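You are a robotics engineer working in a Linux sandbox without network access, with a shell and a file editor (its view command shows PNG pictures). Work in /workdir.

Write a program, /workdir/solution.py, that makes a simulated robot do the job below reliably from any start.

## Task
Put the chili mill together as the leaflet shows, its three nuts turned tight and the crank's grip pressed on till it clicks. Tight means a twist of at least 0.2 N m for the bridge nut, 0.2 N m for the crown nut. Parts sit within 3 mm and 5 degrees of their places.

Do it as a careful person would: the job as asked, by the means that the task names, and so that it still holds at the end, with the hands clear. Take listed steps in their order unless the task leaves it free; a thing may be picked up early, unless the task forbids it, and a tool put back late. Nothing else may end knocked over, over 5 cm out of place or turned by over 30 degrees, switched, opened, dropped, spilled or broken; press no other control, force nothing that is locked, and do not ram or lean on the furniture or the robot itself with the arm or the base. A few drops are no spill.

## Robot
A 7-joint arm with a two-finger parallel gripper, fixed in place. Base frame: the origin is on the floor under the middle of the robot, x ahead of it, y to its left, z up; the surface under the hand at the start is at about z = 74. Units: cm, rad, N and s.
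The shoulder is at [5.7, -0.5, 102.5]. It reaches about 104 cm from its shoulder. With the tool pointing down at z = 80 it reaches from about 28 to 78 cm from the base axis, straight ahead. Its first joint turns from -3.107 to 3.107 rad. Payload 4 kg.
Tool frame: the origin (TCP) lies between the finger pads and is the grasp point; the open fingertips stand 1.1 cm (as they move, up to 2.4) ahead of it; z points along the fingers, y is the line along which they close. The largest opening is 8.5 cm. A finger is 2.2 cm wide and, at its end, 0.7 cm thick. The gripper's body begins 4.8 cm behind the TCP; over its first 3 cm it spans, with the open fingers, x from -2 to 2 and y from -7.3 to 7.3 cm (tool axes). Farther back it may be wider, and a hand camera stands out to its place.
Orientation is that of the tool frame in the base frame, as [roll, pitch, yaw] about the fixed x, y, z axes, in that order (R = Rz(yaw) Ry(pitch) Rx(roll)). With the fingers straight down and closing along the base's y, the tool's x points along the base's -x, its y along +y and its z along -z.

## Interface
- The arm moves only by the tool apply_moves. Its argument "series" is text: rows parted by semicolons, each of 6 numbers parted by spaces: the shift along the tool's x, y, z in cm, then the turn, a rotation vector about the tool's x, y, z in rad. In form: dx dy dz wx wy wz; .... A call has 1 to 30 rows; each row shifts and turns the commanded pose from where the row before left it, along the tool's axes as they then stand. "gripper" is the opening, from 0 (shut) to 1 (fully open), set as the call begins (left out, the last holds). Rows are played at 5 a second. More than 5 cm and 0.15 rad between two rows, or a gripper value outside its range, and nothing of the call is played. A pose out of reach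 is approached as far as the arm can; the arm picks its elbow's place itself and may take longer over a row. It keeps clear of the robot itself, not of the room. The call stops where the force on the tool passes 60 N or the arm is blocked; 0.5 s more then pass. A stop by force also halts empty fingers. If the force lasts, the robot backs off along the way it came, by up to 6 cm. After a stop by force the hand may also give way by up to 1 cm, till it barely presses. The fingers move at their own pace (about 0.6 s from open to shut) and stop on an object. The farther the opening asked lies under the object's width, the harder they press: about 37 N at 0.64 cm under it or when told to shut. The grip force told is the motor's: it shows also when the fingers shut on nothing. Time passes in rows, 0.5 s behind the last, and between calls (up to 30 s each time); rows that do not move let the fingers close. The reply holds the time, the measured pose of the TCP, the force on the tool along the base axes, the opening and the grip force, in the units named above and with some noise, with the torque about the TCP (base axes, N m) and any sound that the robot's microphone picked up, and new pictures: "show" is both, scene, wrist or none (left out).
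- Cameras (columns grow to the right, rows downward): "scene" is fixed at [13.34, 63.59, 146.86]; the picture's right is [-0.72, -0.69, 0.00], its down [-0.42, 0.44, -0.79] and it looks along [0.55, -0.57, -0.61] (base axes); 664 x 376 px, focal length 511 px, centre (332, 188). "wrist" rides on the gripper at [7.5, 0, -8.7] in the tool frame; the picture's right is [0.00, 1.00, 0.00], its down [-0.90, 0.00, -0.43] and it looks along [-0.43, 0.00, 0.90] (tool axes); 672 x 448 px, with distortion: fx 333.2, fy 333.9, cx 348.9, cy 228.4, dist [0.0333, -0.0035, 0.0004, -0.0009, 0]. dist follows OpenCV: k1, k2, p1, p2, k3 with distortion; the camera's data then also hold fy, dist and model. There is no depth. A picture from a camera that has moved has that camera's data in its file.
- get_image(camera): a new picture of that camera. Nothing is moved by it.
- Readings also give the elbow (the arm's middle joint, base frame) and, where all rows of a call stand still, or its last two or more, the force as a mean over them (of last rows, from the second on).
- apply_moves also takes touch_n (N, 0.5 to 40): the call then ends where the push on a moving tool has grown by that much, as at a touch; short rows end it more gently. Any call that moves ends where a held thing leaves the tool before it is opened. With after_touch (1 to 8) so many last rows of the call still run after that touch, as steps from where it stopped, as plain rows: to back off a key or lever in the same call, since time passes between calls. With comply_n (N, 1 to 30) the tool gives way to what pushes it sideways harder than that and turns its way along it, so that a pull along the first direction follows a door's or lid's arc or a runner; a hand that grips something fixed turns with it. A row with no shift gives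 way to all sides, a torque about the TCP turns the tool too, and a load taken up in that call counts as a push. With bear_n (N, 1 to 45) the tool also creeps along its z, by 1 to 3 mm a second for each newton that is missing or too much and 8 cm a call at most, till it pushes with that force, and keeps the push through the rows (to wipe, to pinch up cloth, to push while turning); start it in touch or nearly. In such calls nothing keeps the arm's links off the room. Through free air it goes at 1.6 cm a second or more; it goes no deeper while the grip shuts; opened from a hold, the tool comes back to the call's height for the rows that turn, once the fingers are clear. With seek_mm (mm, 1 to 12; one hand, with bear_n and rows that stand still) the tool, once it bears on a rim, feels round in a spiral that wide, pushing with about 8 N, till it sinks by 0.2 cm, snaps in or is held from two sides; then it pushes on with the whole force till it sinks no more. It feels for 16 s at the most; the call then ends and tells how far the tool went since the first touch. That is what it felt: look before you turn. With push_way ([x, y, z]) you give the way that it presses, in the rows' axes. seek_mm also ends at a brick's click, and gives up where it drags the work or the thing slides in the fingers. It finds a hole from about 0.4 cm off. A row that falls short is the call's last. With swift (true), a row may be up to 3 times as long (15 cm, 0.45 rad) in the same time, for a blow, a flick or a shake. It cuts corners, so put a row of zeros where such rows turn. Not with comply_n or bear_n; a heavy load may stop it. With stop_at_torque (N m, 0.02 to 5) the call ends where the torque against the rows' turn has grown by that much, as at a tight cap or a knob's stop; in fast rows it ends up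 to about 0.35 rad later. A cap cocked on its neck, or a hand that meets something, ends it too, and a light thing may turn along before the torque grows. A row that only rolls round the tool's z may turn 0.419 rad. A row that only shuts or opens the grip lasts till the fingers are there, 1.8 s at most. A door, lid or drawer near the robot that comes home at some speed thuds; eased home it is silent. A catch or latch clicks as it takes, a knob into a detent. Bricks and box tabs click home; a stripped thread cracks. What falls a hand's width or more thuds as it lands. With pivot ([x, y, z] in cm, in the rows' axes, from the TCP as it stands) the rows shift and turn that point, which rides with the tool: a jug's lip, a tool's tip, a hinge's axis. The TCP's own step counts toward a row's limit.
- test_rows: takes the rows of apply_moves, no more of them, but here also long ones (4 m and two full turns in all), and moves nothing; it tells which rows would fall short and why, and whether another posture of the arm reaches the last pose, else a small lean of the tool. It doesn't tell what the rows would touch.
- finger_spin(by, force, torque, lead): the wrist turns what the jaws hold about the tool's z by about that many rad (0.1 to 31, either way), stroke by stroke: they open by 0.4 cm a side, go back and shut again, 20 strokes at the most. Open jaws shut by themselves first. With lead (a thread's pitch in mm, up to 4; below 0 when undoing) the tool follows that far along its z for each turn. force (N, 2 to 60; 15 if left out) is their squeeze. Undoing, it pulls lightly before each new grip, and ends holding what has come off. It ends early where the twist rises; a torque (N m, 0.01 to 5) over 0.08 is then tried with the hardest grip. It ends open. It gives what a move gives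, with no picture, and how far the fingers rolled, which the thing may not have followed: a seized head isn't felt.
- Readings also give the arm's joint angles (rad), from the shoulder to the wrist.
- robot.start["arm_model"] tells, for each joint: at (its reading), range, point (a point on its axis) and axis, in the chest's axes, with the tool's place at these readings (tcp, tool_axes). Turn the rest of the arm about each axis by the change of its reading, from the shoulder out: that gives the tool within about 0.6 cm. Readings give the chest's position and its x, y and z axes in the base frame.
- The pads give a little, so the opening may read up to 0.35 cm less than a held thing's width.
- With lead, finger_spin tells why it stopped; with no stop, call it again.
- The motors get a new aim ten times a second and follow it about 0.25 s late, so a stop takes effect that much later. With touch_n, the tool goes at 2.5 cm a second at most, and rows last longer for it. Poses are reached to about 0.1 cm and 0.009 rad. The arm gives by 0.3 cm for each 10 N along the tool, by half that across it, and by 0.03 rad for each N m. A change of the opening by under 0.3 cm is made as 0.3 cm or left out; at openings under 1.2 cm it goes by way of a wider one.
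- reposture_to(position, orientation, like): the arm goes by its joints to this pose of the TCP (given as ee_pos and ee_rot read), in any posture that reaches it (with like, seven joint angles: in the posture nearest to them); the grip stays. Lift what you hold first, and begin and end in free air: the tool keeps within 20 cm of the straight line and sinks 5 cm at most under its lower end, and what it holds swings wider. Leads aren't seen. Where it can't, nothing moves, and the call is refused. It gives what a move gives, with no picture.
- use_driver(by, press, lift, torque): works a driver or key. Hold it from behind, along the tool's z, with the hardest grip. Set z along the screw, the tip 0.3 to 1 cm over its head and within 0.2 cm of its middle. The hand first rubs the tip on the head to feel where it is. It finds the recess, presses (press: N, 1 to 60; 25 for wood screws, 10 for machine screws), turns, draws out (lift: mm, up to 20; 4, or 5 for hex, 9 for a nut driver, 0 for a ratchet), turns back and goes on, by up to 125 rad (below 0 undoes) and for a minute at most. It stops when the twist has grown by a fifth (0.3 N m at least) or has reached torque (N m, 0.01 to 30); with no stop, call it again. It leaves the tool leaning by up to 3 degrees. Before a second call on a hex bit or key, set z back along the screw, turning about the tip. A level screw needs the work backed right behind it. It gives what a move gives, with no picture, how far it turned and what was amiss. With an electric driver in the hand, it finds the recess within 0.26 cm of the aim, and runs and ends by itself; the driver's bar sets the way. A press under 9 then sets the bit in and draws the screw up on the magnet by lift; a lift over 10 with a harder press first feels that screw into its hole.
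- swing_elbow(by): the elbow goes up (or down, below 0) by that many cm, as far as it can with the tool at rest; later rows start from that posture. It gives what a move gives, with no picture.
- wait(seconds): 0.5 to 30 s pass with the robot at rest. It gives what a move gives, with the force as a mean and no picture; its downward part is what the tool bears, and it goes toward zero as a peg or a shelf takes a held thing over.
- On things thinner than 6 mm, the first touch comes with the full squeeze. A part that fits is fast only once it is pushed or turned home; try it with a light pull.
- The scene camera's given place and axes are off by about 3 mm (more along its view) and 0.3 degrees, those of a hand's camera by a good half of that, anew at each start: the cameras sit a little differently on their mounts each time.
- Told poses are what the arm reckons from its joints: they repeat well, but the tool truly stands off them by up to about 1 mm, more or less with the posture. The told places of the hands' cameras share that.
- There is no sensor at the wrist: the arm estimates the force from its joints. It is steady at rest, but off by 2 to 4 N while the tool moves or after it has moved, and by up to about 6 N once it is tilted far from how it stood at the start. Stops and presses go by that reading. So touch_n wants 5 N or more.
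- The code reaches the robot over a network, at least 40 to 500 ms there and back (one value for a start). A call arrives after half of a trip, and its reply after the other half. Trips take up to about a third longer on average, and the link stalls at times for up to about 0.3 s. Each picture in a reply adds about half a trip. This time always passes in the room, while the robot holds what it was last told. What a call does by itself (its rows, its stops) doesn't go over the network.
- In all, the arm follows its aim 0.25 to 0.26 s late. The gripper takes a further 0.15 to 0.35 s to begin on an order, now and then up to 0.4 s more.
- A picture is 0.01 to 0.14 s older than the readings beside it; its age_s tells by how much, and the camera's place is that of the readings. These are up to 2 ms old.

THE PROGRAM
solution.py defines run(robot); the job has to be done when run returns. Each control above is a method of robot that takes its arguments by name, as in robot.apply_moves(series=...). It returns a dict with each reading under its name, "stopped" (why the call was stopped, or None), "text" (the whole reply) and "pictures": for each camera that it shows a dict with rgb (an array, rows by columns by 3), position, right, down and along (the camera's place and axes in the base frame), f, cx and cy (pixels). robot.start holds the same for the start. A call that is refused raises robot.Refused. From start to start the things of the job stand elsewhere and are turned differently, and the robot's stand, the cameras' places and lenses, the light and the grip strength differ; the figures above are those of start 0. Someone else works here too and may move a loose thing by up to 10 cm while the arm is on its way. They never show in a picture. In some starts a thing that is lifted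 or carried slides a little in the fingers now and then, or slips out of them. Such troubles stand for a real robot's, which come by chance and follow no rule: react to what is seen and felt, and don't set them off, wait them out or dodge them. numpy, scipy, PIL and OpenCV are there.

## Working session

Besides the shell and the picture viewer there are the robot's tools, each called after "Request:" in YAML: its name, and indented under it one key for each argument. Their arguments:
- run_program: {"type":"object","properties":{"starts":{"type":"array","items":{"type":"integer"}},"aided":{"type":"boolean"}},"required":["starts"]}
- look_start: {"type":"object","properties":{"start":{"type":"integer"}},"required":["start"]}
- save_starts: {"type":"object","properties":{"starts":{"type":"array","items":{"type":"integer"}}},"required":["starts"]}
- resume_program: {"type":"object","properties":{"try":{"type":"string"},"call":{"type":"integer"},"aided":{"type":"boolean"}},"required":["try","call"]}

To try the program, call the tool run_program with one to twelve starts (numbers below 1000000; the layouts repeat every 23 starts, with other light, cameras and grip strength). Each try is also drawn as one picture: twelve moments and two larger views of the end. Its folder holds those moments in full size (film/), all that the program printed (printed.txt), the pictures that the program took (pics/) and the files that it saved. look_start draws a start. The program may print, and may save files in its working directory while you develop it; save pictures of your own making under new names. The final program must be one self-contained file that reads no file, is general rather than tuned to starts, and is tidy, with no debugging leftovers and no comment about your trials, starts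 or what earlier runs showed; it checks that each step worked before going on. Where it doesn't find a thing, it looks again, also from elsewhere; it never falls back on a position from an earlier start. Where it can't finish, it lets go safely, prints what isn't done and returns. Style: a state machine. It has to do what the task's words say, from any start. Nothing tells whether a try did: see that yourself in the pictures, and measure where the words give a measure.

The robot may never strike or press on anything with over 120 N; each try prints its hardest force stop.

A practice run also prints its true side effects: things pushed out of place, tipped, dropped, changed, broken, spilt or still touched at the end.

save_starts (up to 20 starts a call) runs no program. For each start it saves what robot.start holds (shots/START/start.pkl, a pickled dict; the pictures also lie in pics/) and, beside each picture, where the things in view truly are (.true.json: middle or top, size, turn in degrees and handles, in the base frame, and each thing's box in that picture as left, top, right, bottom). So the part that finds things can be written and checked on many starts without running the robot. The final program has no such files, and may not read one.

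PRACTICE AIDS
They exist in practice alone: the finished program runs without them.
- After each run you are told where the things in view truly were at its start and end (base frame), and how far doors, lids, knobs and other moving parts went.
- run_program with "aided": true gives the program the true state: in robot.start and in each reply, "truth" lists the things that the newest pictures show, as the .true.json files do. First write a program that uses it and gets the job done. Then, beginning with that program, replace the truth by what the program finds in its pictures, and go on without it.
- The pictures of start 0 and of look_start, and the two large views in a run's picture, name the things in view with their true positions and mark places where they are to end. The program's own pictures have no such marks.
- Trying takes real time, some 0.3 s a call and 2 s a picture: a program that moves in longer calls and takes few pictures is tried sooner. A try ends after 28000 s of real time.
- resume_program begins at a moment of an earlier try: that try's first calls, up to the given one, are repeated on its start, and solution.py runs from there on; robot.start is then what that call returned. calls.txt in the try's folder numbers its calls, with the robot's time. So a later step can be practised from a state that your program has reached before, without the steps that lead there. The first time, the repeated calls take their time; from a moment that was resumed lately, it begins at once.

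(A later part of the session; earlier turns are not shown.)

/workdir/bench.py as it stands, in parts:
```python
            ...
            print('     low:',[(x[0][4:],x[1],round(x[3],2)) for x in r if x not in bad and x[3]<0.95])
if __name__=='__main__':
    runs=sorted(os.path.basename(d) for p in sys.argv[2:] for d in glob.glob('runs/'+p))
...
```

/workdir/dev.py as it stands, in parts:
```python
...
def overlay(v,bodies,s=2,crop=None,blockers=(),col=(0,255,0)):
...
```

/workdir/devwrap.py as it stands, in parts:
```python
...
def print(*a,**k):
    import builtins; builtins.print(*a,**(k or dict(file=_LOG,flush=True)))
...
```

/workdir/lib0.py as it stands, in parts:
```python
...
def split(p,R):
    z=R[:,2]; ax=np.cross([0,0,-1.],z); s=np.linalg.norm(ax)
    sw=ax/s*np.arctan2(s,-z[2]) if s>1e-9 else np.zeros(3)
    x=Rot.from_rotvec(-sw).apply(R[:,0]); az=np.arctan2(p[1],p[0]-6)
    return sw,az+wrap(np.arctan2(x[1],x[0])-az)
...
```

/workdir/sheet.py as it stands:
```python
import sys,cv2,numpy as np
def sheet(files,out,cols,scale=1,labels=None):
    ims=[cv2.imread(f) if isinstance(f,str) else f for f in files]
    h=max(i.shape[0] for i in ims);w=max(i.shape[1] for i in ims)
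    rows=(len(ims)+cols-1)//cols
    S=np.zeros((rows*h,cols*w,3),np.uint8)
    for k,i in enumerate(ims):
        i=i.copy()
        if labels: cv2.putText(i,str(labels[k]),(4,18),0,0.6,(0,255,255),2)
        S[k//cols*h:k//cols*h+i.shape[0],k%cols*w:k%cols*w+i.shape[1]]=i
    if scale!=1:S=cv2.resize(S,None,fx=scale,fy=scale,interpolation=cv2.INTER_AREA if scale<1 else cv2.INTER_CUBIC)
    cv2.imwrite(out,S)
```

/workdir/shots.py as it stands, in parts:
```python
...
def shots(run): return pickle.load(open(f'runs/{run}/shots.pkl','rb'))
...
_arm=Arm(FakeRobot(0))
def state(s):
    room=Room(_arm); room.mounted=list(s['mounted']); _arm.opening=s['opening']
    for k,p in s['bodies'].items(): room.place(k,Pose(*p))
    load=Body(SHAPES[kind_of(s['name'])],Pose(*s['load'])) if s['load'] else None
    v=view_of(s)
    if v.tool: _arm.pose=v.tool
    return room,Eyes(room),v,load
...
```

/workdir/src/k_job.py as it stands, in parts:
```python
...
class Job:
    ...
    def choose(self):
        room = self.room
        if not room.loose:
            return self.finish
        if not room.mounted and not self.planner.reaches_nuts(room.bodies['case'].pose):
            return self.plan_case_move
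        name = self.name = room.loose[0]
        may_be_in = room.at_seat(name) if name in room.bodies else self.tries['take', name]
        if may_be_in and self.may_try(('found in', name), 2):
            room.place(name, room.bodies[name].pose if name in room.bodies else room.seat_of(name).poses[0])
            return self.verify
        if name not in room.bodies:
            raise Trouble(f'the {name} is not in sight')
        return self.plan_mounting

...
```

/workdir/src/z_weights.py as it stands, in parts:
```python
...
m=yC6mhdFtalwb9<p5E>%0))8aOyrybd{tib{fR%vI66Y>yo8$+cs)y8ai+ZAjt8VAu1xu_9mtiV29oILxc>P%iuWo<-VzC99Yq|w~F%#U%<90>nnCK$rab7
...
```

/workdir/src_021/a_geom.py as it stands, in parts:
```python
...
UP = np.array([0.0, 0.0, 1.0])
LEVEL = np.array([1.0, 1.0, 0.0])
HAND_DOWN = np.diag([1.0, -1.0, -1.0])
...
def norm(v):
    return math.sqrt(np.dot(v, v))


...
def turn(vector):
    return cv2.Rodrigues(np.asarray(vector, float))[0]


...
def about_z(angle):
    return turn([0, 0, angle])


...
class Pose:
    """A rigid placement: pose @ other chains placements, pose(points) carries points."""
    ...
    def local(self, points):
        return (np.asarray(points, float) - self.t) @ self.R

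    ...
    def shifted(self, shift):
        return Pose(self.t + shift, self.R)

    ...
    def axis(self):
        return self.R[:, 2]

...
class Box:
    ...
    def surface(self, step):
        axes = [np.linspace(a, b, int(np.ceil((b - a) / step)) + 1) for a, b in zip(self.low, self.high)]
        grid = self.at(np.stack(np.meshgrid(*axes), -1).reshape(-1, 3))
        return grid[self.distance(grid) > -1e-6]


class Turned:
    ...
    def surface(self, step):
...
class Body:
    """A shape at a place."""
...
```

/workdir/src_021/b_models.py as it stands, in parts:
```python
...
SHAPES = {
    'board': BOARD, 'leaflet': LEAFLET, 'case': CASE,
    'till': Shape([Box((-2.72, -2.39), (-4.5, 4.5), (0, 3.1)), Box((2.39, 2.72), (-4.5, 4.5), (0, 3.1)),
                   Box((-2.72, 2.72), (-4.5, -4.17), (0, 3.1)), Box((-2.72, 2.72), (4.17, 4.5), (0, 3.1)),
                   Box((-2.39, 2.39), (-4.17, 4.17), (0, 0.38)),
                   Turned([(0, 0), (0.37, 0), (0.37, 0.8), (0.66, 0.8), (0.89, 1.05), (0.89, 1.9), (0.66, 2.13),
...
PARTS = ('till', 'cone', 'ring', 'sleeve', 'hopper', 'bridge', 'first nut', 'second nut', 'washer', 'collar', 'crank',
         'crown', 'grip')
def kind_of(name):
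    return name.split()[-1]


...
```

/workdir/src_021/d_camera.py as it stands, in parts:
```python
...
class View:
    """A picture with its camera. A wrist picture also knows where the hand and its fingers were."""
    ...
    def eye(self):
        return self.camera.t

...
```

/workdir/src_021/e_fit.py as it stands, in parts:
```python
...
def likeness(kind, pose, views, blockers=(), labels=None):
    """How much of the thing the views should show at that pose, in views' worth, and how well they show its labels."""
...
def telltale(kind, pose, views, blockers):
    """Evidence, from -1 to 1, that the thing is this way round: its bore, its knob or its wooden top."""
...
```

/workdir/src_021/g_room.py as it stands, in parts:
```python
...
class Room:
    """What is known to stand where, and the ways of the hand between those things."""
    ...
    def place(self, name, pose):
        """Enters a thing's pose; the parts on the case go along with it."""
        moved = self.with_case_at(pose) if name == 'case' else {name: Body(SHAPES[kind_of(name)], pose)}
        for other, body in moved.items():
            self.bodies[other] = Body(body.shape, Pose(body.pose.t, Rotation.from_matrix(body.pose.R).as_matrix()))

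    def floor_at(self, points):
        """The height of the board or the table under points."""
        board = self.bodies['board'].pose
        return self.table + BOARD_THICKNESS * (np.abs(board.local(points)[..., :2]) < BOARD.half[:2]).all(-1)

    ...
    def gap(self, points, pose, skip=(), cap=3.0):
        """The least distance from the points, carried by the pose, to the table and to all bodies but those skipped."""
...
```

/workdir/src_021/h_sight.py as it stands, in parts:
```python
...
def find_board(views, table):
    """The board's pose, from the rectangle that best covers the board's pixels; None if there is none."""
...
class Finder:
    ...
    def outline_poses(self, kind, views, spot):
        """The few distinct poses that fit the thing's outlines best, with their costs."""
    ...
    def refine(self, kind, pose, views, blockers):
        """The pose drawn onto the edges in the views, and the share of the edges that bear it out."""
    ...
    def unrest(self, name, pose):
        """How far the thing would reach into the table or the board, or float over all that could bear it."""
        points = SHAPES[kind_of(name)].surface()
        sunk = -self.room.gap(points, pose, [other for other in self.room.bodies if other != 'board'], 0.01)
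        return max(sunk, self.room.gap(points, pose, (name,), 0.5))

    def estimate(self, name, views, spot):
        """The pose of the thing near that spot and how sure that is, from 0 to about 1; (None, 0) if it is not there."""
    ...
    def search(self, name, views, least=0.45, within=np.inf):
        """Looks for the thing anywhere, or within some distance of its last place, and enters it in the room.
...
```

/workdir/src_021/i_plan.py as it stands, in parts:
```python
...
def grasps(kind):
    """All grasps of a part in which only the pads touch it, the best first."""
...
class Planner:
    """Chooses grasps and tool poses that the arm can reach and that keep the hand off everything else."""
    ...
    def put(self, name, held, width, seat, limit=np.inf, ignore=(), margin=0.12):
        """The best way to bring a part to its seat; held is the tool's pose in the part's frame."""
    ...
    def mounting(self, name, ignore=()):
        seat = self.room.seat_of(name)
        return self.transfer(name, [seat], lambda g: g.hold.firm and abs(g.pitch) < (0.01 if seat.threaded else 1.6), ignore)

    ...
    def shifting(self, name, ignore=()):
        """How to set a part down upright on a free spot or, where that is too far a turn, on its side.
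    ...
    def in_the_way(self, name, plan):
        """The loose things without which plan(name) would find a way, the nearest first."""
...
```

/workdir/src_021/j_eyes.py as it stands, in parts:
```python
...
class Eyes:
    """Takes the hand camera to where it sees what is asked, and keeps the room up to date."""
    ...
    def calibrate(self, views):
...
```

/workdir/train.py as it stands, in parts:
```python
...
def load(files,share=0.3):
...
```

```bash
cd /workdir && cat > un.py <<'E'
"views from the pictures of a final-build run"
from shots import *
from shots import _arm
def pic(run,i,cam='wrist'):
    p=json.load(open(f'runs/{run}/pics/{i:03d}_{cam}.json')); p['rgb']=cv2.imread(f'runs/{run}/pics/{i:03d}_{cam}.png')[...,::-1]; return p
def wrist_ids(run): return sorted(int(f.split('/')[-1].split('_')[0]) for f in glob.glob(f'runs/{run}/pics/*_wrist.png'))
def setup(run):
    ids=wrist_ids(run)[2:8]; vs=[View(pic(run,i),8.5) for i in ids]
    room=Room(_arm); eyes=Eyes(room); room.place('board',find_board(vs,74.0)); eyes.calibrate(vs); c=_arm.correction
    return room,eyes,lambda i,o=8.5: View(pic(run,i),o,c)
E
cat > t6.py <<'E'
from un import *
room,eyes,V=setup('021_start192'); F=eyes.finder; print(room.bodies['board'].pose.t)
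ims=[]
for ids in ((302,304),(338,340),(393,395),(448,450),(499,501),(526,528),(242,245)):
    vs=[V(i) for i in ids]; room.bodies.pop('second nut',None); F.search('second nut',vs); b=room.bodies['second nut']; print(ids,b.middle,b.pose.axis,F.estimate('second nut',vs,b.middle)[1])
    for R in (np.eye(3),HAND_DOWN):
        p=Pose(b.middle*LEVEL+UP*(75.2+0.75)-R@b.shape.middle,R)
        p,share=F.refine('nut',p,vs,[room.bodies['board']]); bl=[room.bodies['board']]
        print('   ',p(b.shape.middle),p.axis,'share %.2f like %.2f tell %.2f'%(share,likeness('nut',p,vs,bl)[1],telltale('nut',p,vs,bl)), 'unrest %.2f'%F.unrest('second nut',p))
        ims+=[cv2.resize(overlay(v,[Body(b.shape,p)],crop=240),(240,240)) for v in vs]
    print('    outl',[(np.round(p.axis[2],2),round(c,2)) for p,c in F.outline_poses('nut',vs,b.middle)])
cv2.imwrite('v/a.png',np.vstack([np.hstack(ims[k:k+4]) for k in range(0,16,4)]))
E
export OPENBLAS_NUM_THREADS=1; python t6.py
```

```text
[ 38.429 -53.547  73.987]
(302, 304) [ 48.322 -24.977  75.952] [0. 0. 1.] 1.492822712283362
    [ 48.322 -24.977  75.952] [0. 0. 1.] share 0.63 like 0.96 tell 0.88 unrest 0.02
    [ 48.211 -25.029  75.95 ] [-0.  0. -1.] share 0.24 like 0.94 tell 0.88 unrest 0.01
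    outl [(np.float64(0.99), np.float64(0.26)), (np.float64(0.87), np.float64(0.39)), (np.float64(0.92), np.float64(0.4)), (np.float64(-0.99), np.float64(0.41)), (np.float64(1.0), np.float64(0.27))]
(338, 340) [ 42.17  -30.121  75.949] [ 0. -0.  1.] 1.3621180383170872
    [ 42.17  -30.122  75.949] [0. 0. 1.] share 0.48 like 0.88 tell 0.87 unrest 0.01
    [ 42.164 -30.1    75.951] [-0.  0. -1.] share 0.47 like 0.90 tell 0.87 unrest 0.01
    outl [(np.float64(1.0), np.float64(0.09)), (np.float64(-0.99), np.float64(0.16)), (np.float64(-0.97), np.float64(0.35)), (np.float64(0.92), np.float64(0.37))]
(393, 395) [ 48.363 -25.092  75.95 ] [-0.  0.  1.] 1.3317230725983642
    [ 48.363 -25.093  75.95 ] [-0.  0.  1.] share 0.53 like 0.86 tell 0.88 unrest 0.01
    [ 48.355 -25.083  75.952] [-0. -0. -1.] share 0.47 like 0.88 tell 0.88 unrest 0.01
    outl [(np.float64(1.0), np.float64(0.21)), (np.float64(-1.0), np.float64(0.24)), (np.float64(0.92), np.float64(0.35)), (np.float64(0.92), np.float64(0.36))]
(448, 450) [ 48.299 -24.978  75.95 ] [-0.  0.  1.] 1.4602943697206097
    [ 48.299 -24.985  75.618] [0.01  0.016 1.   ] share 0.59 like 0.91 tell 0.88 unrest 0.33
    [ 48.29  -24.985  75.952] [-0. -0. -1.] share 0.57 like 0.93 tell 0.88 unrest 0.01
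    outl [(np.float64(1.0), np.float64(0.09)), (np.float64(-0.99), np.float64(0.23)), (np.float64(0.92), np.float64(0.27)), (np.float64(0.92), np.float64(0.32))]
(499, 501) [ 48.289 -25.016  75.951] [-0. -0. -1.] 1.4074928393916313
    [ 48.305 -25.015  75.949] [0. 0. 1.] share 0.57 like 0.91 tell 0.88 unrest 0.01
    [ 48.288 -25.016  75.951] [-0. -0. -1.] share 0.53 like 0.93 tell 0.88 unrest 0.01
    outl [(np.float64(1.0), np.float64(0.05)), (np.float64(-1.0), np.float64(0.18)), (np.float64(0.92), np.float64(0.24)), (np.float64(0.92), np.float64(0.31))]
(526, 528) [ 48.27  -25.021  75.95 ] [0. 0. 1.] 1.4365623860490435
    [ 48.271 -25.02   75.95 ] [0. 0. 1.] share 0.58 like 0.87 tell 0.88 unrest 0.01
    [ 48.269 -25.022  75.951] [-0. -0. -1.] share 0.55 like 0.90 tell 0.88 unrest 0.01
    outl [(np.float64(1.0), np.float64(0.13)), (np.float64(0.92), np.float64(0.27)), (np.float64(-1.0), np.float64(0.29)), (np.float64(0.92), np.float64(0.32))]
(242, 245) [ 28.479 -43.558  75.953] [-0.  0.  1.] 1.481583703291509
    [ 28.479 -43.558  75.953] [-0.  0.  1.] share 0.65 like 0.97 tell 0.88 unrest 0.02
    [ 28.632 -43.516  75.95 ] [ 0. -0. -1.] share 0.28 like 0.95 tell 0.88 unrest 0.01
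    outl [(np.float64(0.99), np.float64(0.34)), (np.float64(0.92), np.float64(0.43)), (np.float64(-0.97), np.float64(0.45)), (np.float64(0.87), np.float64(0.57)), (np.float64(1.0), np.float64(0.38))]
```

View /workdir/v/a.png

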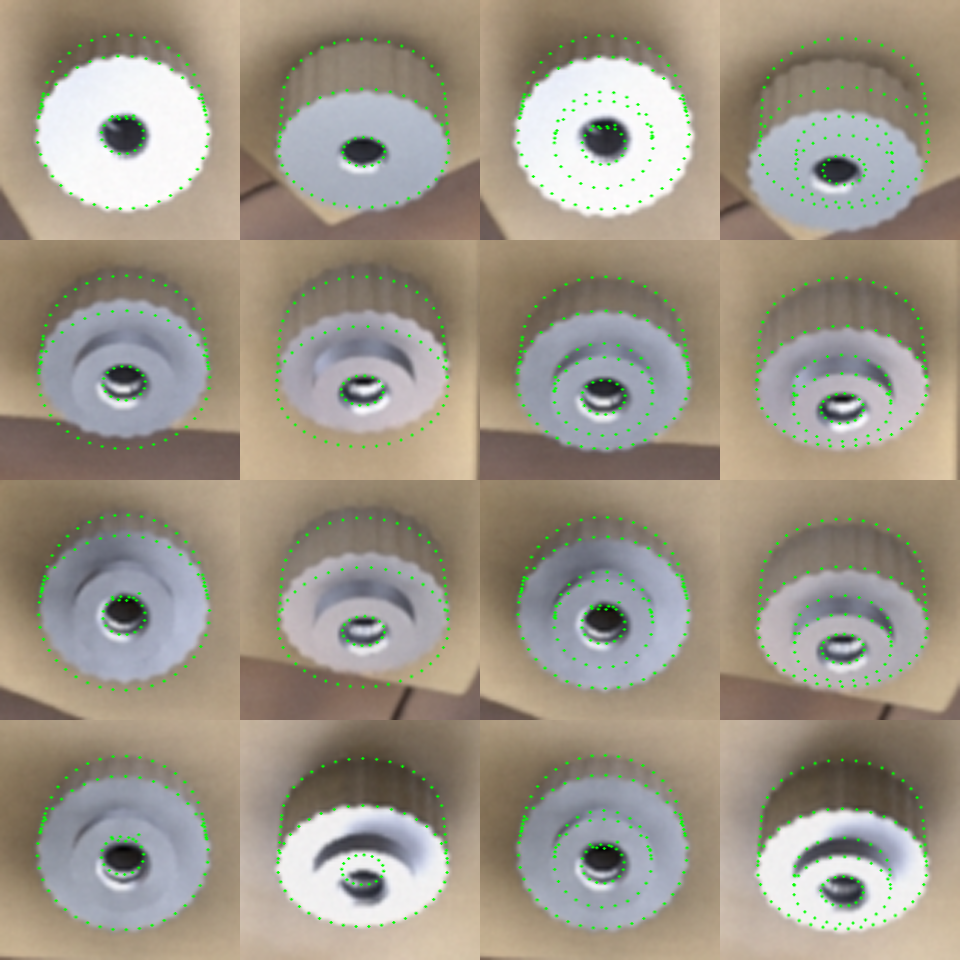

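```bash
cd /workdir && cat src/i_plan.py
```

```text
# ---------------------------------------------------------------- ways to hold the parts, and where they belong

class Hold:
    """A place for the pads on a part: the stretch they may touch (x and z ranges about the anchor), and its width."""

    def __init__(self, anchor, width, x, z, yaw=0.0, cost=0.0, firm=True, roll=0.0):
        self.frame = Pose(anchor, about_z(yaw) @ turn([roll, 0, 0]) @ HAND_DOWN)
        self.width, self.cost, self.firm = width, cost, firm
        self.stretch = self.frame([(a, 0, -b) for a in np.linspace(*x, 7) for b in np.linspace(*z, 25)])


def round_hold(radius, low, high, *anchors):
    return [Hold((0, 0, z), 2 * radius, (0, 0), (low - z, high - z), cost=0.2 * k) for k, z in enumerate(anchors)]


HOLDS = {
    'till': [Hold((0, y, 2.2), 5.44, (-1.2, 1.2), (-2.0, 0.8), np.pi / 2, cost) for y, cost in ((-2.2, 0), (-0.4, 0.5))]
    + [Hold((0, 2.2, 2.2), 5.44, (-1.2, 1.2), (-2.0, 0.8), np.pi / 2, 1.0, firm=False)],
    'cone': round_hold(0.95, 2.0, 3.2, 2.7),
    'ring': round_hold(2.6, 0, 2.0, 1.5, 1.0),
    'sleeve': round_hold(0.79, 0, 3.5, 2.5),
    'hopper': [Hold((0, 4.44, 5.3), 0.48, (0, 0), (-0.7, 0.5), roll=0.035)],
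    'bridge': [Hold((x, 0, 0.4), 2.2, (-1.1, 1.1), (-0.4, 0.4), cost=0.3 * abs(x)) for x in (0, -2.2, 2.2)],
    'nut': round_hold(1.33, 0.4, 1.5, 1.1),
    'washer': round_hold(1.09, 0, 0.5, 0.25),
    'collar': round_hold(1.87, 0, 1.0, 0.5),
    'crank': [Hold((0, 0, 1.0), 2.12, (0, 0), (-1.0, 0.6), yaw, abs(yaw)) for yaw in (0, -0.25, 0.25)]
    + [Hold((x, 0, 1.3), 1.36, (-1.1, 1.1), (-0.27, 0.3), cost=0.2 * x, firm=False) for x in (2.7, 4.0, 5.6)]
    + [Hold((CRANK_THROW, 0, 2.9), 0.66, (0, 0), (-1.2, 0.7), yaw, 1.6, firm=False) for yaw in np.arange(6) * np.pi / 6],
    'crown': round_hold(1.29, 0.27, 1.5, 1.1),
    'grip': round_hold(1.39, 0.25, 3.4, 2.4, 1.9),
    'case': [Hold((0, 0, SEAT_TOP + 2.0), 0.8, (0, 0), (-2, 2), yaw) for yaw in np.arange(12) * np.pi / 12],
}


class Grasp:
    """The tool's pose in a part's frame."""

    def __init__(self, hold, pose, pitch, cost):
        self.hold, self.pose, self.pitch, self.cost = hold, pose, pitch, cost


@functools.lru_cache(None)
def grasps(kind):
    """All grasps of a part in which only the pads touch it, the best first."""
    found = []
    pitches = np.radians([0] + [s * a for a in (8, 16, 24, 32, 40, 48, 56, 70, 90, 110, 125, 135, 145) for s in (1, -1)])
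    for hold, pitch, flip in itertools.product(HOLDS[kind], pitches, (0, np.pi)):
        if flip and kind in ROUND and kind != 'hopper':
            continue
        tip, (pads, rest) = tip_reach(hold.width), hand_points(hold.width + 0.15)
        for depth in (1.2, 0.9, 0.7, 0.5, 0.35, 0.15, 0.0, -0.15):
            pose = hold.frame @ Pose(R=about_z(flip) @ turn([0, pitch, 0])) @ Pose(UP * (depth - tip))
            stretch = pose.local(hold.stretch)
            covered = hold.stretch[(np.abs(stretch[:, 0]) < 1.1) & (stretch[:, 2] < tip), 2]
            span = np.ptp(covered) if len(covered) else 0
            if span < 0.38 or depth < 0.3 and abs(pitch) > 1.1:
                continue
            if SHAPES[kind].distance(pose(pads)).min() > -0.05 and SHAPES[kind].distance(pose(rest)).min() > 0.25:
                cost = hold.cost + 0.9 * abs(pitch) + 1.2 * max(0, 1.1 - span) + 0.4 * abs(depth - 0.7)
                found.append(Grasp(hold, pose, pitch, cost))
    return sorted(found, key=lambda grasp: grasp.cost)


class Seat:
    """Where a part goes: the poses it may have there, the way in and its length, and how early the hand may let go."""

    def __init__(self, poses, entry=0.0, way=-UP, early=0.0, threaded=False):
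        self.poses, self.entry, self.way, self.early, self.threaded = poses, entry, np.array(way, float), early, threaded

    def at(self, frame):
        return Seat([frame @ pose for pose in self.poses], self.entry, frame.R @ self.way, self.early, self.threaded)


def turned(point, count=24, yaw=0.0):
    return [Pose(point, about_z(yaw + 2 * np.pi * k / count)) for k in range(count)]


def on_spindle(height, count=24, yaw=0.0, **options):
    return Seat(turned(UP * height, count, yaw), SPINDLE_TOP - height, **options)


SEATS = {
    'till': Seat([Pose((0, CASE_FRONT + 4.6, APRON_TOP + 0.15))], 9.3, way=(0, 1, 0), early=6.0),
    'cone': on_spindle(CASE_TOP, early=2.0),
    'ring': on_spindle(CASE_TOP, early=2.5),
    'sleeve': on_spindle(9.8, early=1.0),
    'hopper': on_spindle(SEAT_TOP, early=1.1),
    'bridge': on_spindle(POST_TOP, 2),
    'first nut': Seat(turned((-POST_X, 0, 14.2)), STUD_TOP - 14.2, threaded=True),
    'second nut': Seat(turned((POST_X, 0, 14.2)), STUD_TOP - 14.2, threaded=True),
    'washer': on_spindle(14.2, early=0.3),
    'collar': on_spindle(14.7),
    'crank': on_spindle(15.7, 1, CRANK_ANGLE),
    'crown': on_spindle(17.3, threaded=True),
    'grip': Seat(turned((CRANK_THROW, 0, PIN_FOOT)), PIN_TOP - PIN_FOOT, early=0.5),
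}
HOVER = 2.6
BACK_OFF = 3.5
LET_GO = 0.8


class Pick:
    """A grasp with the tool pose and the opening to take it with."""

    def __init__(self, grasp, tool, opening, cost):
        self.grasp, self.tool, self.opening, self.cost = grasp, tool, opening, cost


class Put:
    """The pose of a part in its seat, how far before it the hand lets go, and how far before it the way begins."""

    def __init__(self, pose, early, start, cost):
        self.pose, self.early, self.start, self.cost = pose, early, start, cost


class Planner:
    """Chooses grasps and tool poses that the arm can reach and that keep the hand off everything else."""

    def __init__(self, room):
        self.room, self.arm = room, room.arm

    def effort(self, *poses):
        if poses[0].axis[2] > -0.35:
            return np.inf
        return max(self.arm.strain(pose) for pose in poses) + 0.6 * angle_between(poses[0].axis, -UP) ** 2

    def alike(self, name):
        """The poses that a loose part may be taken to have, each with the skew the fingers would turn it by."""
        kind, pose = kind_of(name), self.room.bodies[name].pose
        middle = Pose(SHAPES[kind].middle)
        if kind in ROUND:
            level = cross(UP, pose.axis if abs(pose.axis[2]) < 0.995 else pose.t - self.arm.shoulder)
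            y = unit(level - pose.axis * (level @ pose.axis))
            pose = Pose(pose.t, np.c_[cross(y, pose.axis), y, pose.axis])
        poses = [pose]
        if kind in EITHER_WAY_UP:
            poses = [p for p in (pose, pose @ middle @ Pose(R=HAND_DOWN) @ middle.inverse()) if p.axis[2] > -0.5]
        if kind in ROUND:
            return [(p @ Pose(R=about_z(angle)), np.eye(3)) for p in poses for angle in np.radians(np.arange(0, 360, 15))]
        skews = [np.zeros(3)] + [s * np.array(v) for s in (1, -1) for v in ((0, 0, 0.15), (0, 0, 0.3), (0.1, 0, 0))]
        return [(p, turn(skew)) for p in poses for skew in (skews if kind != 'case' else skews[:1])]

    def pick(self, name, grasp, limit=np.inf, ignore=()):
        """The best way to take the part with that grasp, if there is one that costs less than the limit."""
        options, hold, best = [], grasp.hold, None
        for pose, skew in self.alike(name):
            tool = pose @ Pose(hold.frame.t, skew) @ Pose(-hold.frame.t) @ grasp.pose
            options.append((self.effort(tool, tool.shifted(-BACK_OFF * tool.axis), tool.shifted(3 * UP))
                            + 8 * norm(turn_vector(skew)) + 1.5 * abs(tool.R[2, 1]), tool))
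        skip = (name, *ignore)
        for cost, tool in sorted(options, key=lambda option: option[0]):
            if cost >= limit:
                break
            if self.room.hand_gap(tool, hold.width, skip, cap=0.1) < 0.09:
                continue
            for spare, extra in ((2.0, 0), (1.0, 0.5)):
                if cost + extra >= limit:
                    break
                opening = min(FULL_OPENING, hold.width + spare)
                gaps = [self.room.hand_gap(tool.shifted(shift), opening, skip, cap=0.8)
                        for shift in (0 * UP, 0.6 * UP, -1.8 * tool.axis, -BACK_OFF * tool.axis)]
                total = cost + extra + 2 * (0.7 - min(0.7, *gaps[1:]))
                if min(gaps) > 0.09 and total < limit:
                    best, limit = Pick(grasp, tool, opening, total), total - 0.05
        return best

    def put(self, name, held, width, seat, limit=np.inf, ignore=(), margin=0.12):
        """The best way to bring a part to its seat; held is the tool's pose in the part's frame."""
        options, best = [], None
        skip, opening, surface = (name, *ignore), width + LET_GO, SHAPES[kind_of(name)].surface()
        for pose in seat.poses:
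            tool = pose @ held
            for hover, extra in ((HOVER, 0), (1.2, 0.4)) if seat.way[2] < -0.5 else ((0.5, 0),):
                start = tool.shifted(-seat.way * (seat.entry + hover))
                cost = self.effort(tool.shifted(-seat.way * seat.early), start, start.shifted(0.3 * UP)) + extra
                if np.isfinite(cost):
                    options.append((cost, pose, seat.entry + hover))
                    break
        for cost, pose, start in sorted(options, key=lambda option: option[0]):
            if cost >= limit:
                break
            if self.room.gap(surface, pose.shifted(-seat.way * start), (*skip, 'case', 'board'), 0.4) < 0.3:
                continue
            tool = pose @ held

            def gap(before, rise=0.0):
                there = tool.shifted(-seat.way * before + UP * rise)
                least = self.room.hand_gap(there, opening, skip, cap=0.6)
                return least if least < margin else self.room.hand_gap(there, width, skip, cap=least)

            price = 0.7 if seat.way[2] < -0.5 else 0.05
            stops = [e for e in np.linspace(0, seat.early, 1 + int(3.5 * min(seat.early, 3))) if cost + price * e < limit]
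            if gap(stops[-1]) < margin:
                continue
            early = next(e for e in stops if gap(e) >= margin)
            least = min([gap(early, 0.5)] + [gap(e, 0.3) for e in np.linspace(start, early, int(start / 1.5) + 1, False)])
            cost += price * early + 2 * (0.5 - min(0.5, least))
            if least > margin and cost < limit:
                best, limit = Put(pose, early, start, cost), cost - 0.05
        return best

    def transfer(self, name, seats, allowed, ignore=()):
        """The best pick after which the part can be put in one of the seats, and that seat; or None."""
        best, limit = None, 9.0
        for grasp in filter(allowed, grasps(kind_of(name))):
            if grasp.cost + 0.15 >= limit:
                break
            pick = self.pick(name, grasp, limit - grasp.cost, ignore)
            for seat in seats if pick else ():
                put = self.put(name, grasp.pose, grasp.hold.width, seat, limit - grasp.cost - pick.cost, ignore)
                if put:
                    best, limit = (pick, seat), grasp.cost + pick.cost + put.cost
        return best

    def mounting(self, name, ignore=()):
        seat = self.room.seat_of(name)
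        return self.transfer(name, [seat], lambda g: g.hold.firm and abs(g.pitch) < (0.01 if seat.threaded else 1.6), ignore)

    def free_spots(self, name):
        """A few places on the board or before it, in easy reach, with room round them for a thing and the hand."""
        board, shape = self.room.bodies['board'].pose, SHAPES[kind_of(name)]
        radius = float(np.hypot(*(shape.corners - shape.middle)[:, :2].T).max())
        room = BOARD.half[:2] - radius - 1.5
        rows = [(y, BOARD_THICKNESS) for y in np.linspace(-room[1], room[1], 13)] + [(room[1] - 2 * BOARD.half[1] - 1, 0)]
        points = board([(x, y, z) for x in np.linspace(-room[0], room[0], 25) for y, z in rows])
        clear = np.min([solid.distance(board.local(points + UP)) + 2 for solid in BOARD.solids[1:]]
                       + [body.shape.distance(body.pose.local(points + UP * height))
                          for body in self.room.others(name, 'board') for height in (0.5, 3, 7)], axis=0) - radius
        stretch = np.abs(np.linalg.norm((points - self.arm.shoulder) * LEVEL, axis=1) - 52)
        merit = np.minimum(clear, 8) - 0.35 * np.maximum(stretch - 5, 0) + 2 * (points[:, 2] - self.room.table)
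        if 'till' in self.room.loose and 'case' in self.room.bodies:
            merit -= np.maximum(0, 7 + radius - np.linalg.norm(points - self.room.bodies['case'].pose((0, -15, 0)), axis=1))
        spots = []
        for k in np.argsort(-merit):
            if clear[k] > 2.3 and len(spots) < 3 and all(norm(points[k] - spot) > 7 for spot in spots):
                spots.append(points[k])
        return spots

    def resting_places(self, name, rotation):
        """Seats on free spots for a part that stands with that rotation, in any heading."""
        shape = SHAPES[kind_of(name)]
        foot = rotation @ shape.middle * LEVEL + UP * (shape.corners @ rotation[2]).min()
        return [Seat([pose @ Pose(-foot, rotation) for pose in turned(spot, 16)], early=0.3) for spot in self.free_spots(name)]

    def shifting(self, name, ignore=()):
        """How to set a part down upright on a free spot or, where that is too far a turn, on its side.

        On its side it is best left with its top toward the arm, since the hand has to come from that end.
        """
        plan = self.transfer(name, self.resting_places(name, np.eye(3)), lambda g: abs(g.pitch) < 1.6, ignore)
        if plan is None and kind_of(name) in ROUND:
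            seats = [seat for side in (1, -1) for seat in self.resting_places(name, turn([0, side * np.pi / 2, 0]))]
            facing = [Seat([pose for pose in seat.poses if pose.axis @ unit(pose.t - self.arm.shoulder) < -0.15], early=seat.early)
                      for seat in seats]
            plans = (self.transfer(name, some, lambda g: abs(g.pitch) > 1.5, ignore) for some in (facing, seats))
            plan = next(filter(None, plans), None)
        return plan

    def in_the_way(self, name, plan):
        """The loose things without which plan(name) would find a way, the nearest first."""
        bodies, seat = self.room.bodies, self.room.seat_of(name)
        places = bodies[name].middle, seat.poses[0].t - seat.way * (seat.entry + 4)
        near = sorted((other for other in self.room.loose if other != name and other in bodies),
                      key=lambda other: min(norm(bodies[other].middle - p) for p in places) - bodies[other].shape.reach)
        if not plan(name, near):
            return []
        return next((ignore for ignore in [[other] for other in near[:4]] if plan(name, ignore)), near)

    def reaches_nuts(self, case, spare=0.0):
        """Whether the plumb tool gets over all three nuts of a case that stands there."""
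        points = case([(-POST_X, 0, 20.3), (POST_X, 0, 20.3), (0, 0, 23.0)])
        tools = [Pose(point, about_z(self.arm.bearing(point)) @ HAND_DOWN) for point in points]
        return all(np.isfinite(self.arm.strain(tool.shifted(side * spare * tool.R[:, 0]))) for tool in tools for side in (1, -1))

    def nearer_place(self):
        """The closest place on the board where the whole case is in reach, and the loose things that stand there."""
        case, board = self.room.bodies['case'].pose, self.room.bodies['board'].pose
        outline = CASE.solids[0].corners * LEVEL
        ground = Box((-8.2, 8.2), (-11.9, 6.9), (0.5, 6)).surface(1.0)
        lane = Box((-3, 3), (-17, -12), (1.6, 12)).surface(1.0)
        best = (np.inf, None, None)
        for x, y, angle in itertools.product(np.arange(-18, 19, 1.5), np.arange(-18, 19, 1.5), (0, 0.22, -0.22, 0.45, -0.45)):
            pose = Pose((case.t[0] + x, case.t[1] + y, board.t[2] + BOARD_THICKNESS - 0.08), about_z(case.yaw + angle))
            cost = np.hypot(x, y) + 4 * abs(angle)
            if cost >= best[0] or (np.abs(board.local(pose(outline)))[:, :2] > BOARD.half[:2]).any():
                continue
            if self.reaches_nuts(pose, 2.0) and self.room.gap(np.r_[ground, lane], pose, ('case', *PARTS)) > 0.25:
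                swept = np.concatenate([pose(ground) + share * (case.t - pose.t) for share in (0, 0.5)])
                there = [name for name, body in self.room.bodies.items()
                         if name in PARTS and body.shape.least_distance(body.pose.local(swept), 1) < 0.9]
                best = min(best, (cost + 3 * len(there), pose, there), key=lambda b: b[0])
        if best[1] is None:
            raise Trouble('there is no place for the case in reach')
        return best[1:]

    def poke(self, name, point, way, run_up):
        """The pose in which the shut fingers touch the point of a thing, after a free run-up along the way."""
        upright, heading = way[2] < -0.5, np.arctan2(way[1], way[0])
        outward = unit((point - self.arm.shoulder) * LEVEL)
        pads, best = hand_points(0.0)[0], (np.inf, None)
        for lean, pose in itertools.product((0, 0.15, 0.3, 0.5, 0.7), turned(point, 12 if upright else 4, heading)):
            tool = Pose(point, turn(lean * cross(outward, UP)) @ pose.R @ HAND_DOWN)
            tip = pads[pads[:, 2] > tip_reach(0) - 1.0] @ tool.R.T
            front = tip[tip @ way > (tip @ way).max() - 0.1].mean(0)
            tool = tool.shifted(-front)
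            cost = self.effort(tool, tool.shifted(-run_up * way + 3 * UP)) + 2 * lean + 0.5 * abs(tool.R[:, 1] @ way)
            if cost < best[0]:
                gap = min(self.room.hand_gap(tool.shifted(-way * d), 0.0, (name,), cap=0.6) for d in np.linspace(0, run_up, 5))
                best = min(best, (cost + 2 * (0.6 - gap) if gap > 0.1 else np.inf, tool), key=lambda b: b[0])
        if best[1] is None:
            raise Trouble(f'the fingers cannot get at the {name}')
        return best[1]
```

```bash
cd /workdir && cat > t7.py <<'E'
"planner on upside-down and lying nuts/crowns/grips/cones all over the place"
from shots import *
import multiprocessing as mp
def one(job):
    run,name=job
    S=shots(run); k=next(i for i,s in enumerate(S) if s['name']==name and s['tag']=='plan_mounting')
    room,eyes,v,load=state(S[k]); P=Planner(room); sh=SHAPES[kind_of(name)]; board=room.bodies['board'].pose; rng=np.random.default_rng(1); out=[]
    for n in range(8):
        while True:
            p=board((rng.uniform(-34,34),rng.uniform(-26,12),0)); p[2]=room.floor_at(p)
            R=HAND_DOWN; pose=Pose(p-UP*(sh.corners@R[2]).min(),R)
            if room.gap(sh.surface(),pose.shifted(0.3*UP),(name,))>0.28 and 32<norm((p-room.arm.shoulder)*LEVEL)<72: break
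        room.place(name,pose); steps=[]
        for _ in range(3):
            if P.mounting(name): steps.append('mount'); break
            plan=P.shifting(name)
            if not plan: steps.append('NONE'); break
            pick,seat=plan; put=P.put(name,pick.grasp.pose,pick.grasp.hold.width,seat); room.place(name,put.pose); steps.append('%d>%.0f'%(np.degrees(pick.grasp.pitch),put.pose.axis[2]))
        out.append((board.local(p).round(0)[:2].tolist(),round(norm((p-room.arm.shoulder)*LEVEL)),steps))
    return job,out
if __name__=='__main__':
    for job,out in mp.Pool(2).imap(one,[(r,n) for n in sys.argv[1].split(',') for r in sys.argv[2].split(',')]):
        print(job); [print('   ',*o) for o in out]
E
export OPENBLAS_NUM_THREADS=1; time python t7.py "second nut" 020_start169,020_start162; python - <<'E'
from dev import *
for k in ('nut','crown'):
    print(k,sorted({(round(np.degrees(g.pitch)),) for g in grasps(k)}))
print([(round(np.degrees(g.pitch)),g.pose.t.round(2).tolist()) for g in grasps('nut') if g.pitch>1.5])
E
```

```text
('020_start169', 'second nut')
    [-24.0, 10.0] 71 ['NONE']
    [-13.0, -10.0] 51 ['NONE']
    [22.0, -10.0] 63 ['NONE']
    [3.0, -25.0] 40 ['NONE']
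    [17.0, -6.0] 64 ['NONE']
    [-12.0, 4.0] 65 ['NONE']
    [-13.0, -9.0] 52 ['NONE']
    [-25.0, -11.0] 51 ['NONE']
('020_start162', 'second nut')
    [-13.0, -10.0] 52 ['NONE']
    [22.0, -10.0] 45 ['NONE']
    [17.0, -6.0] 49 ['NONE']
    [-12.0, 4.0] 64 ['NONE']
    [-13.0, -9.0] 53 ['NONE']
    [-25.0, -11.0] 59 ['NONE']
    [17.0, -15.0] 39 ['NONE']
    [3.0, -15.0] 40 ['NONE']
nut [(-145,), (-135,), (-125,), (-110,), (-90,), (-70,), (-56,), (-48,), (-40,), (-32,), (-24,), (-16,), (-8,), (0,), (8,), (16,), (24,), (32,), (40,), (48,), (56,), (70,), (90,), (110,), (125,), (135,), (145,)]
crown [(-145,), (-135,), (-125,), (-110,), (-90,), (-70,), (-56,), (-48,), (-40,), (-32,), (-24,), (-16,), (-8,), (0,), (8,), (16,), (24,), (32,), (40,), (48,), (56,), (70,), (90,), (110,), (125,), (135,), (145,)]
[(90, [-1.67, 0.0, 1.1]), (90, [-1.47, 0.0, 1.1]), (90, [-1.87, 0.0, 1.1]), (90, [-2.02, 0.0, 1.1]), (90, [-1.17, 0.0, 1.1]), (110, [-1.57, 0.0, 0.53]), (110, [-1.38, 0.0, 0.6]), (110, [-1.76, 0.0, 0.46]), (110, [-1.9, 0.0, 0.41]), (110, [-1.1, 0.0, 0.7]), (125, [-1.37, 0.0, 0.14]), (125, [-1.21, 0.0, 0.25]), (125, [-1.53, 0.0, 0.03]), (125, [-1.66, 0.0, -0.06]), (135, [-1.18, 0.0, -0.08]), (125, [-0.96, 0.0, 0.43]), (135, [-1.04, 0.0, 0.06]), (135, [-1.32, 0.0, -0.22]), (135, [-1.43, 0.0, -0.33]), (145, [-0.96, 0.0, -0.27]), (135, [-0.83, 0.0, 0.27]), (145, [-0.85, 0.0, -0.11]), (145, [-1.07, 0.0, -0.43]), (145, [-1.16, 0.0, -0.56]), (145, [-0.67, 0.0, 0.14])]
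real	0m6.203s
user	0m11.424s
sys	0m0.204s
```

```bash
cd /workdir && cat > t7.py <<'E'
"planner on parts in odd resting attitudes all over the place"
from shots import *
import multiprocessing as mp
X=lambda d:turn([np.radians(d),0,0]); Y=lambda d:turn([0,np.radians(d),0])
ATT={'nut':{'down':X(180),'edge':X(90)},'crown':{'down':X(180),'side':X(90)},'cone':{'down':X(180),'side':X(102.6)},'ring':{'edge':X(90)},'sleeve':{'side':X(90)},
 'washer':{'edge':X(90)},'collar':{'edge':X(90)},'hopper':{'down':X(180),'side':X(69.6)},'bridge':{'edge':X(90)},'grip':{'down':X(180),'side':X(90)},
 'crank':{'down':Y(-12.4)@X(180),'side+':Y(2.4)@X(90),'side-':Y(2.4)@X(-90),'lean':Y(-7)@X(143),'up':Y(6.5)},'till':{'side':Y(90),'down':Y(180),'back':X(-90)}}
def one(job):
    run,name,att=job
    S=shots(run); k=next(i for i,s in enumerate(S) if s['name']==name and s['tag']=='plan_mounting')
    room,eyes,v,load=state(S[k]); P=Planner(room); sh=SHAPES[kind_of(name)]; board=room.bodies['board'].pose; rng=np.random.default_rng(1); out=[]
    for n in range(int(os.environ.get('N',8))):
        while True:
            p=board((rng.uniform(-34,34),rng.uniform(-26,12),0)); p[2]=room.floor_at(p)
            R=about_z(rng.uniform(0,6.28))@ATT[kind_of(name)][att]; pose=Pose(p-UP*(sh.corners@R[2]).min()-R@sh.middle*LEVEL,R)
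            if room.gap(sh.surface(),pose.shifted(0.3*UP),(name,))>0.28 and np.ptp(room.floor_at(pose(sh.corners)))==0 and 32<norm((p-room.arm.shoulder)*LEVEL)<72: break
        room.place(name,pose); steps=[]
        for _ in range(4):
            if P.mounting(name): steps.append('M'); break
            plan=P.shifting(name)
            if not plan: steps.append('NONE'+('(clear)' if P.in_the_way(name,P.shifting) or P.in_the_way(name,P.mounting) else '')); break
            pick,seat=plan; put=P.put(name,pick.grasp.pose,pick.grasp.hold.width,seat); room.place(name,put.pose); steps.append('%d>%.0f'%(np.degrees(pick.grasp.pitch),put.pose.axis[2]))
        out.append('r%d:'%norm((p-room.arm.shoulder)*LEVEL)+','.join(steps))
    return job,out
if __name__=='__main__':
    names=sys.argv[1].split(',') if sys.argv[1]!='all' else [p for p in PARTS if p!='first nut']
    for job,out in mp.Pool(2).imap(one,[(r,n,a) for n in names for a in ATT[kind_of(n)] for r in sys.argv[2].split(',')]):
        print(job[1:],' '.join(out),flush=True)
E
export OPENBLAS_NUM_THREADS=1; time python t7.py all 020_start162
```

```text
('till', 'side') r63:NONE r37:NONE r55:NONE r45:NONE r35:NONE r47:NONE r41:NONE r38:NONE
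('till', 'down') r37:NONE r47:NONE r41:NONE r38:NONE r48:NONE r51:NONE r45:NONE r46:NONE
('till', 'back') r44:M r63:M r37:-48>1,M r45:M r35:M r47:M r41:M r62:NONE
('cone', 'down') r44:NONE r63:NONE r37:NONE r55:NONE r45:NONE r35:NONE r51:NONE r35:NONE
('cone', 'side') r44:M r63:NONE r37:M r55:NONE(clear) r45:M r35:M r35:NONE r47:NONE
('ring', 'edge') r44:M r63:M r37:M r45:M r35:M r47:M r62:M r41:M
('sleeve', 'side') r44:M r63:NONE r37:M r55:M r45:M r35:M r35:NONE(clear) r47:M
('hopper', 'down') r55:NONE r35:NONE r70:NONE r47:NONE r41:NONE r62:NONE r65:NONE r53:NONE
('hopper', 'side') r44:M r63:NONE r55:M r35:M r70:M r47:M r41:M r62:M
('bridge', 'edge') r55:NONE r35:NONE r47:NONE r62:NONE r41:NONE r62:NONE r65:NONE r56:NONE
('second nut', 'down') r44:NONE r63:NONE r37:NONE r55:NONE r45:NONE r35:NONE r70:NONE r35:NONE
('second nut', 'edge') r44:-48>1,M r63:90>0,-48>1,M r37:48>1,M r55:-48>1,M r58:-90>0,-48>1,M r45:-48>1,M r35:48>1,M r51:-40>1,M
('washer', 'edge') r44:90>0,90>0,90>0,90>0 r63:-90>0,90>0,90>0,90>0 r37:90>0,90>0,90>0,90>0 r55:90>0,90>0,90>0,90>0 r58:-125>0,90>0,90>0,90>0 r45:90>0,90>0,90>0,90>0 r35:90>0,90>0,90>0,90>0 r51:NONE(clear)
('collar', 'edge') r44:M r63:-90>0,M r37:M r55:M r58:M r45:M r35:M r51:M
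('crank', 'down') r44:NONE r37:NONE r55:NONE r35:NONE r51:NONE r70:NONE r35:NONE r47:NONE
('crank', 'side+') r44:-56>1,M r37:56>1,M r55:-56>1,M r58:NONE r35:56>1,M r51:-56>1,M r70:-56>1,M r35:-56>1,M
('crank', 'side-') r44:56>1,M r55:56>1,M r35:56>1,M r51:-56>1,M r70:NONE r47:56>1,M r41:56>1,M r60:-56>1,M
('crank', 'lean') r43:NONE r44:NONE r37:NONE r55:NONE r35:NONE r51:NONE r70:NONE r35:NONE
('crank', 'up') r44:M r37:M r55:M r35:M r51:M r70:M r35:M r47:M
('crown', 'down') r44:135>0,-40>1,M r63:-135>0,-40>1,M r37:145>0,-48>1,M r55:-135>0,-40>1,M r45:145>0,-48>1,M r35:145>0,-48>1,M r51:-135>0,-40>1,M r70:-135>0,-40>1,M
('crown', 'side') r44:-48>1,M r63:90>0,-48>1,M r37:48>1,M r55:-48>1,M r45:-48>1,M r35:48>1,M r51:-48>1,M r70:-40>1,M
('grip', 'down') r44:135>0,M r63:-125>0,M r37:135>0,M r55:-125>0,M r45:135>0,M r35:135>0,M r51:-125>0,M r70:-125>0,M
('grip', 'side') r44:M r63:90>0,M r37:M r55:M r45:M r35:M r51:M r70:M
real	2m23.614s
user	4m38.592s
sys	0m0.354s
```

```bash
cd /workdir && python - <<'E'
import glob,re,collections
for f in sorted(glob.glob('runs/01[5-9]_*/log.txt')+glob.glob('runs/020_*/log.txt')):
    L=open(f).read().splitlines(); name=None
    for i,l in enumerate(L):
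        if l.startswith('== '): st=l.split()[1]; name=' '.join(l.split(' left')[0].split()[2:])
        if 'left the tool' in l and l.startswith('   #'):
            nxt=[re.search(r'tilt \S+',m) for m in L[i:i+400] if m.startswith('  estimate: '+name) and 'err' in m]
            z=re.search(r'-> \[([^\]]*)\]',l).group(1).split()
            print(f.split('/')[1][:13],st,name,'z',z[2],re.search(r'row \d+',l).group(0),[m.group(0)[5:] for m in nxt[:3] if m])
E
```

```text
015_start0 lift till z 80.82 row 4 ['10/0', '0/0', '0/0']
015_start10 carry cone z 93.04 row 6 ['0/0', '0/0', '0/0']
015_start10 carry crown z 94.69 row 6 []
015_start15 carry crown z 106.22 row 4 ['0/0', '52/0', '37/0']
015_start15 carry crown z 92.21 row 7 ['90/0', '0/0', '0/0']
015_start15 carry crown z 102.67 row 14 ['0/0', '0/0', '37/0']
015_start18 carry crown z 99.15 row 7 ['0/0', '0/0', '0/0']
015_start18 carry crown z 98.98 row 1 ['30/0', '0/0', '0/0']
015_start18 lift crown z 99.11 row 4 ['37/0', '2/0', '3/0']
015_start2 carry crown z 94.18 row 5 ['0/0', '30/0', '29/0']
015_start3 lift crank z 81.52 row 4 ['159/90', '113/90', '158/90']
015_start5 carry case z 98.15 row 4 ['2/2', '0/2', '2/2']
015_start5 carry case z 98.2 row 4 ['3/4', '4/4', '3/4']
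016_start51 carry collar z 85.62 row 5 ['0/0', '0/0', '0/0']
016_start53 take crank z 79.1 row 2 ['7/7', '7/7', '0/7']
016_start57 carry crown z 98.87 row 13 ['90/87', '90/87', '90/87']
016_start60 lift till z 81.3 row 4 ['27/24', '22/24', '25/24']
016_start60 carry second nut z 95.5 row 19 ['0/180', '174/180', '0/180']
016_start61 carry crown z 92.25 row 7 ['0/180', '0/180', '180/180']
016_start61 carry crown z 79.94 row 4 ['90/87', '0/87', '90/87']
017_start100 carry crown z 88.15 row 4 ['0/0']
017_start102 lift cone z 82.34 row 4 ['44/0']
017_start105 carry crown z 88.04 row 4 []
017_start105 carry ring z 82.52 row 30 []
018_start117 carry sleeve z 89.02 row 17 ['0/0', '0/0', '0/0']
018_start117 carry collar z 82.14 row 16 ['0/0', '0/0', '0/0']
018_start117 carry collar z 98.2 row 10 ['0/0', '0/0', '0/0']
018_start124 carry crank z 86.26 row 5 ['0/0', '0/0', '1/0']
018_start125 carry collar z 85.53 row 4 ['0/0', '0/0', '1/0']
018_start134 carry first nut z 86.34 row 6 ['0/180', '23/0', '23/180']
018_start134 carry first nut z 86.29 row 4 ['0/180', '24/180', '0/180']
019_start134 carry bridge z 86.35 row 4 ['0/0', '0/0', '0/0']
019_start143 carry collar z 85.67 row 5 ['0/0', '0/0', '0/0']
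019_start150 carry till z 82.97 row 12 ['17/11', '8/11', '10/11']
019_start151 carry ring z 86.05 row 4 ['0/0', '0/0', '0/0']
019_start151 carry crown z 91.67 row 6 ['60/90', '90/90', '90/90']
019_start160 carry first nut z 86.44 row 5 ['0/0', '3/0', '0/0']
020_start161 carry sleeve z 82.69 row 6 ['0/0', '0/0', '0/0']
020_start161 carry sleeve z 83.93 row 7 ['90/90', '90/90', '90/90']
020_start161 carry washer z 89.43 row 17 ['0/0', '0/0', '0/0']
```

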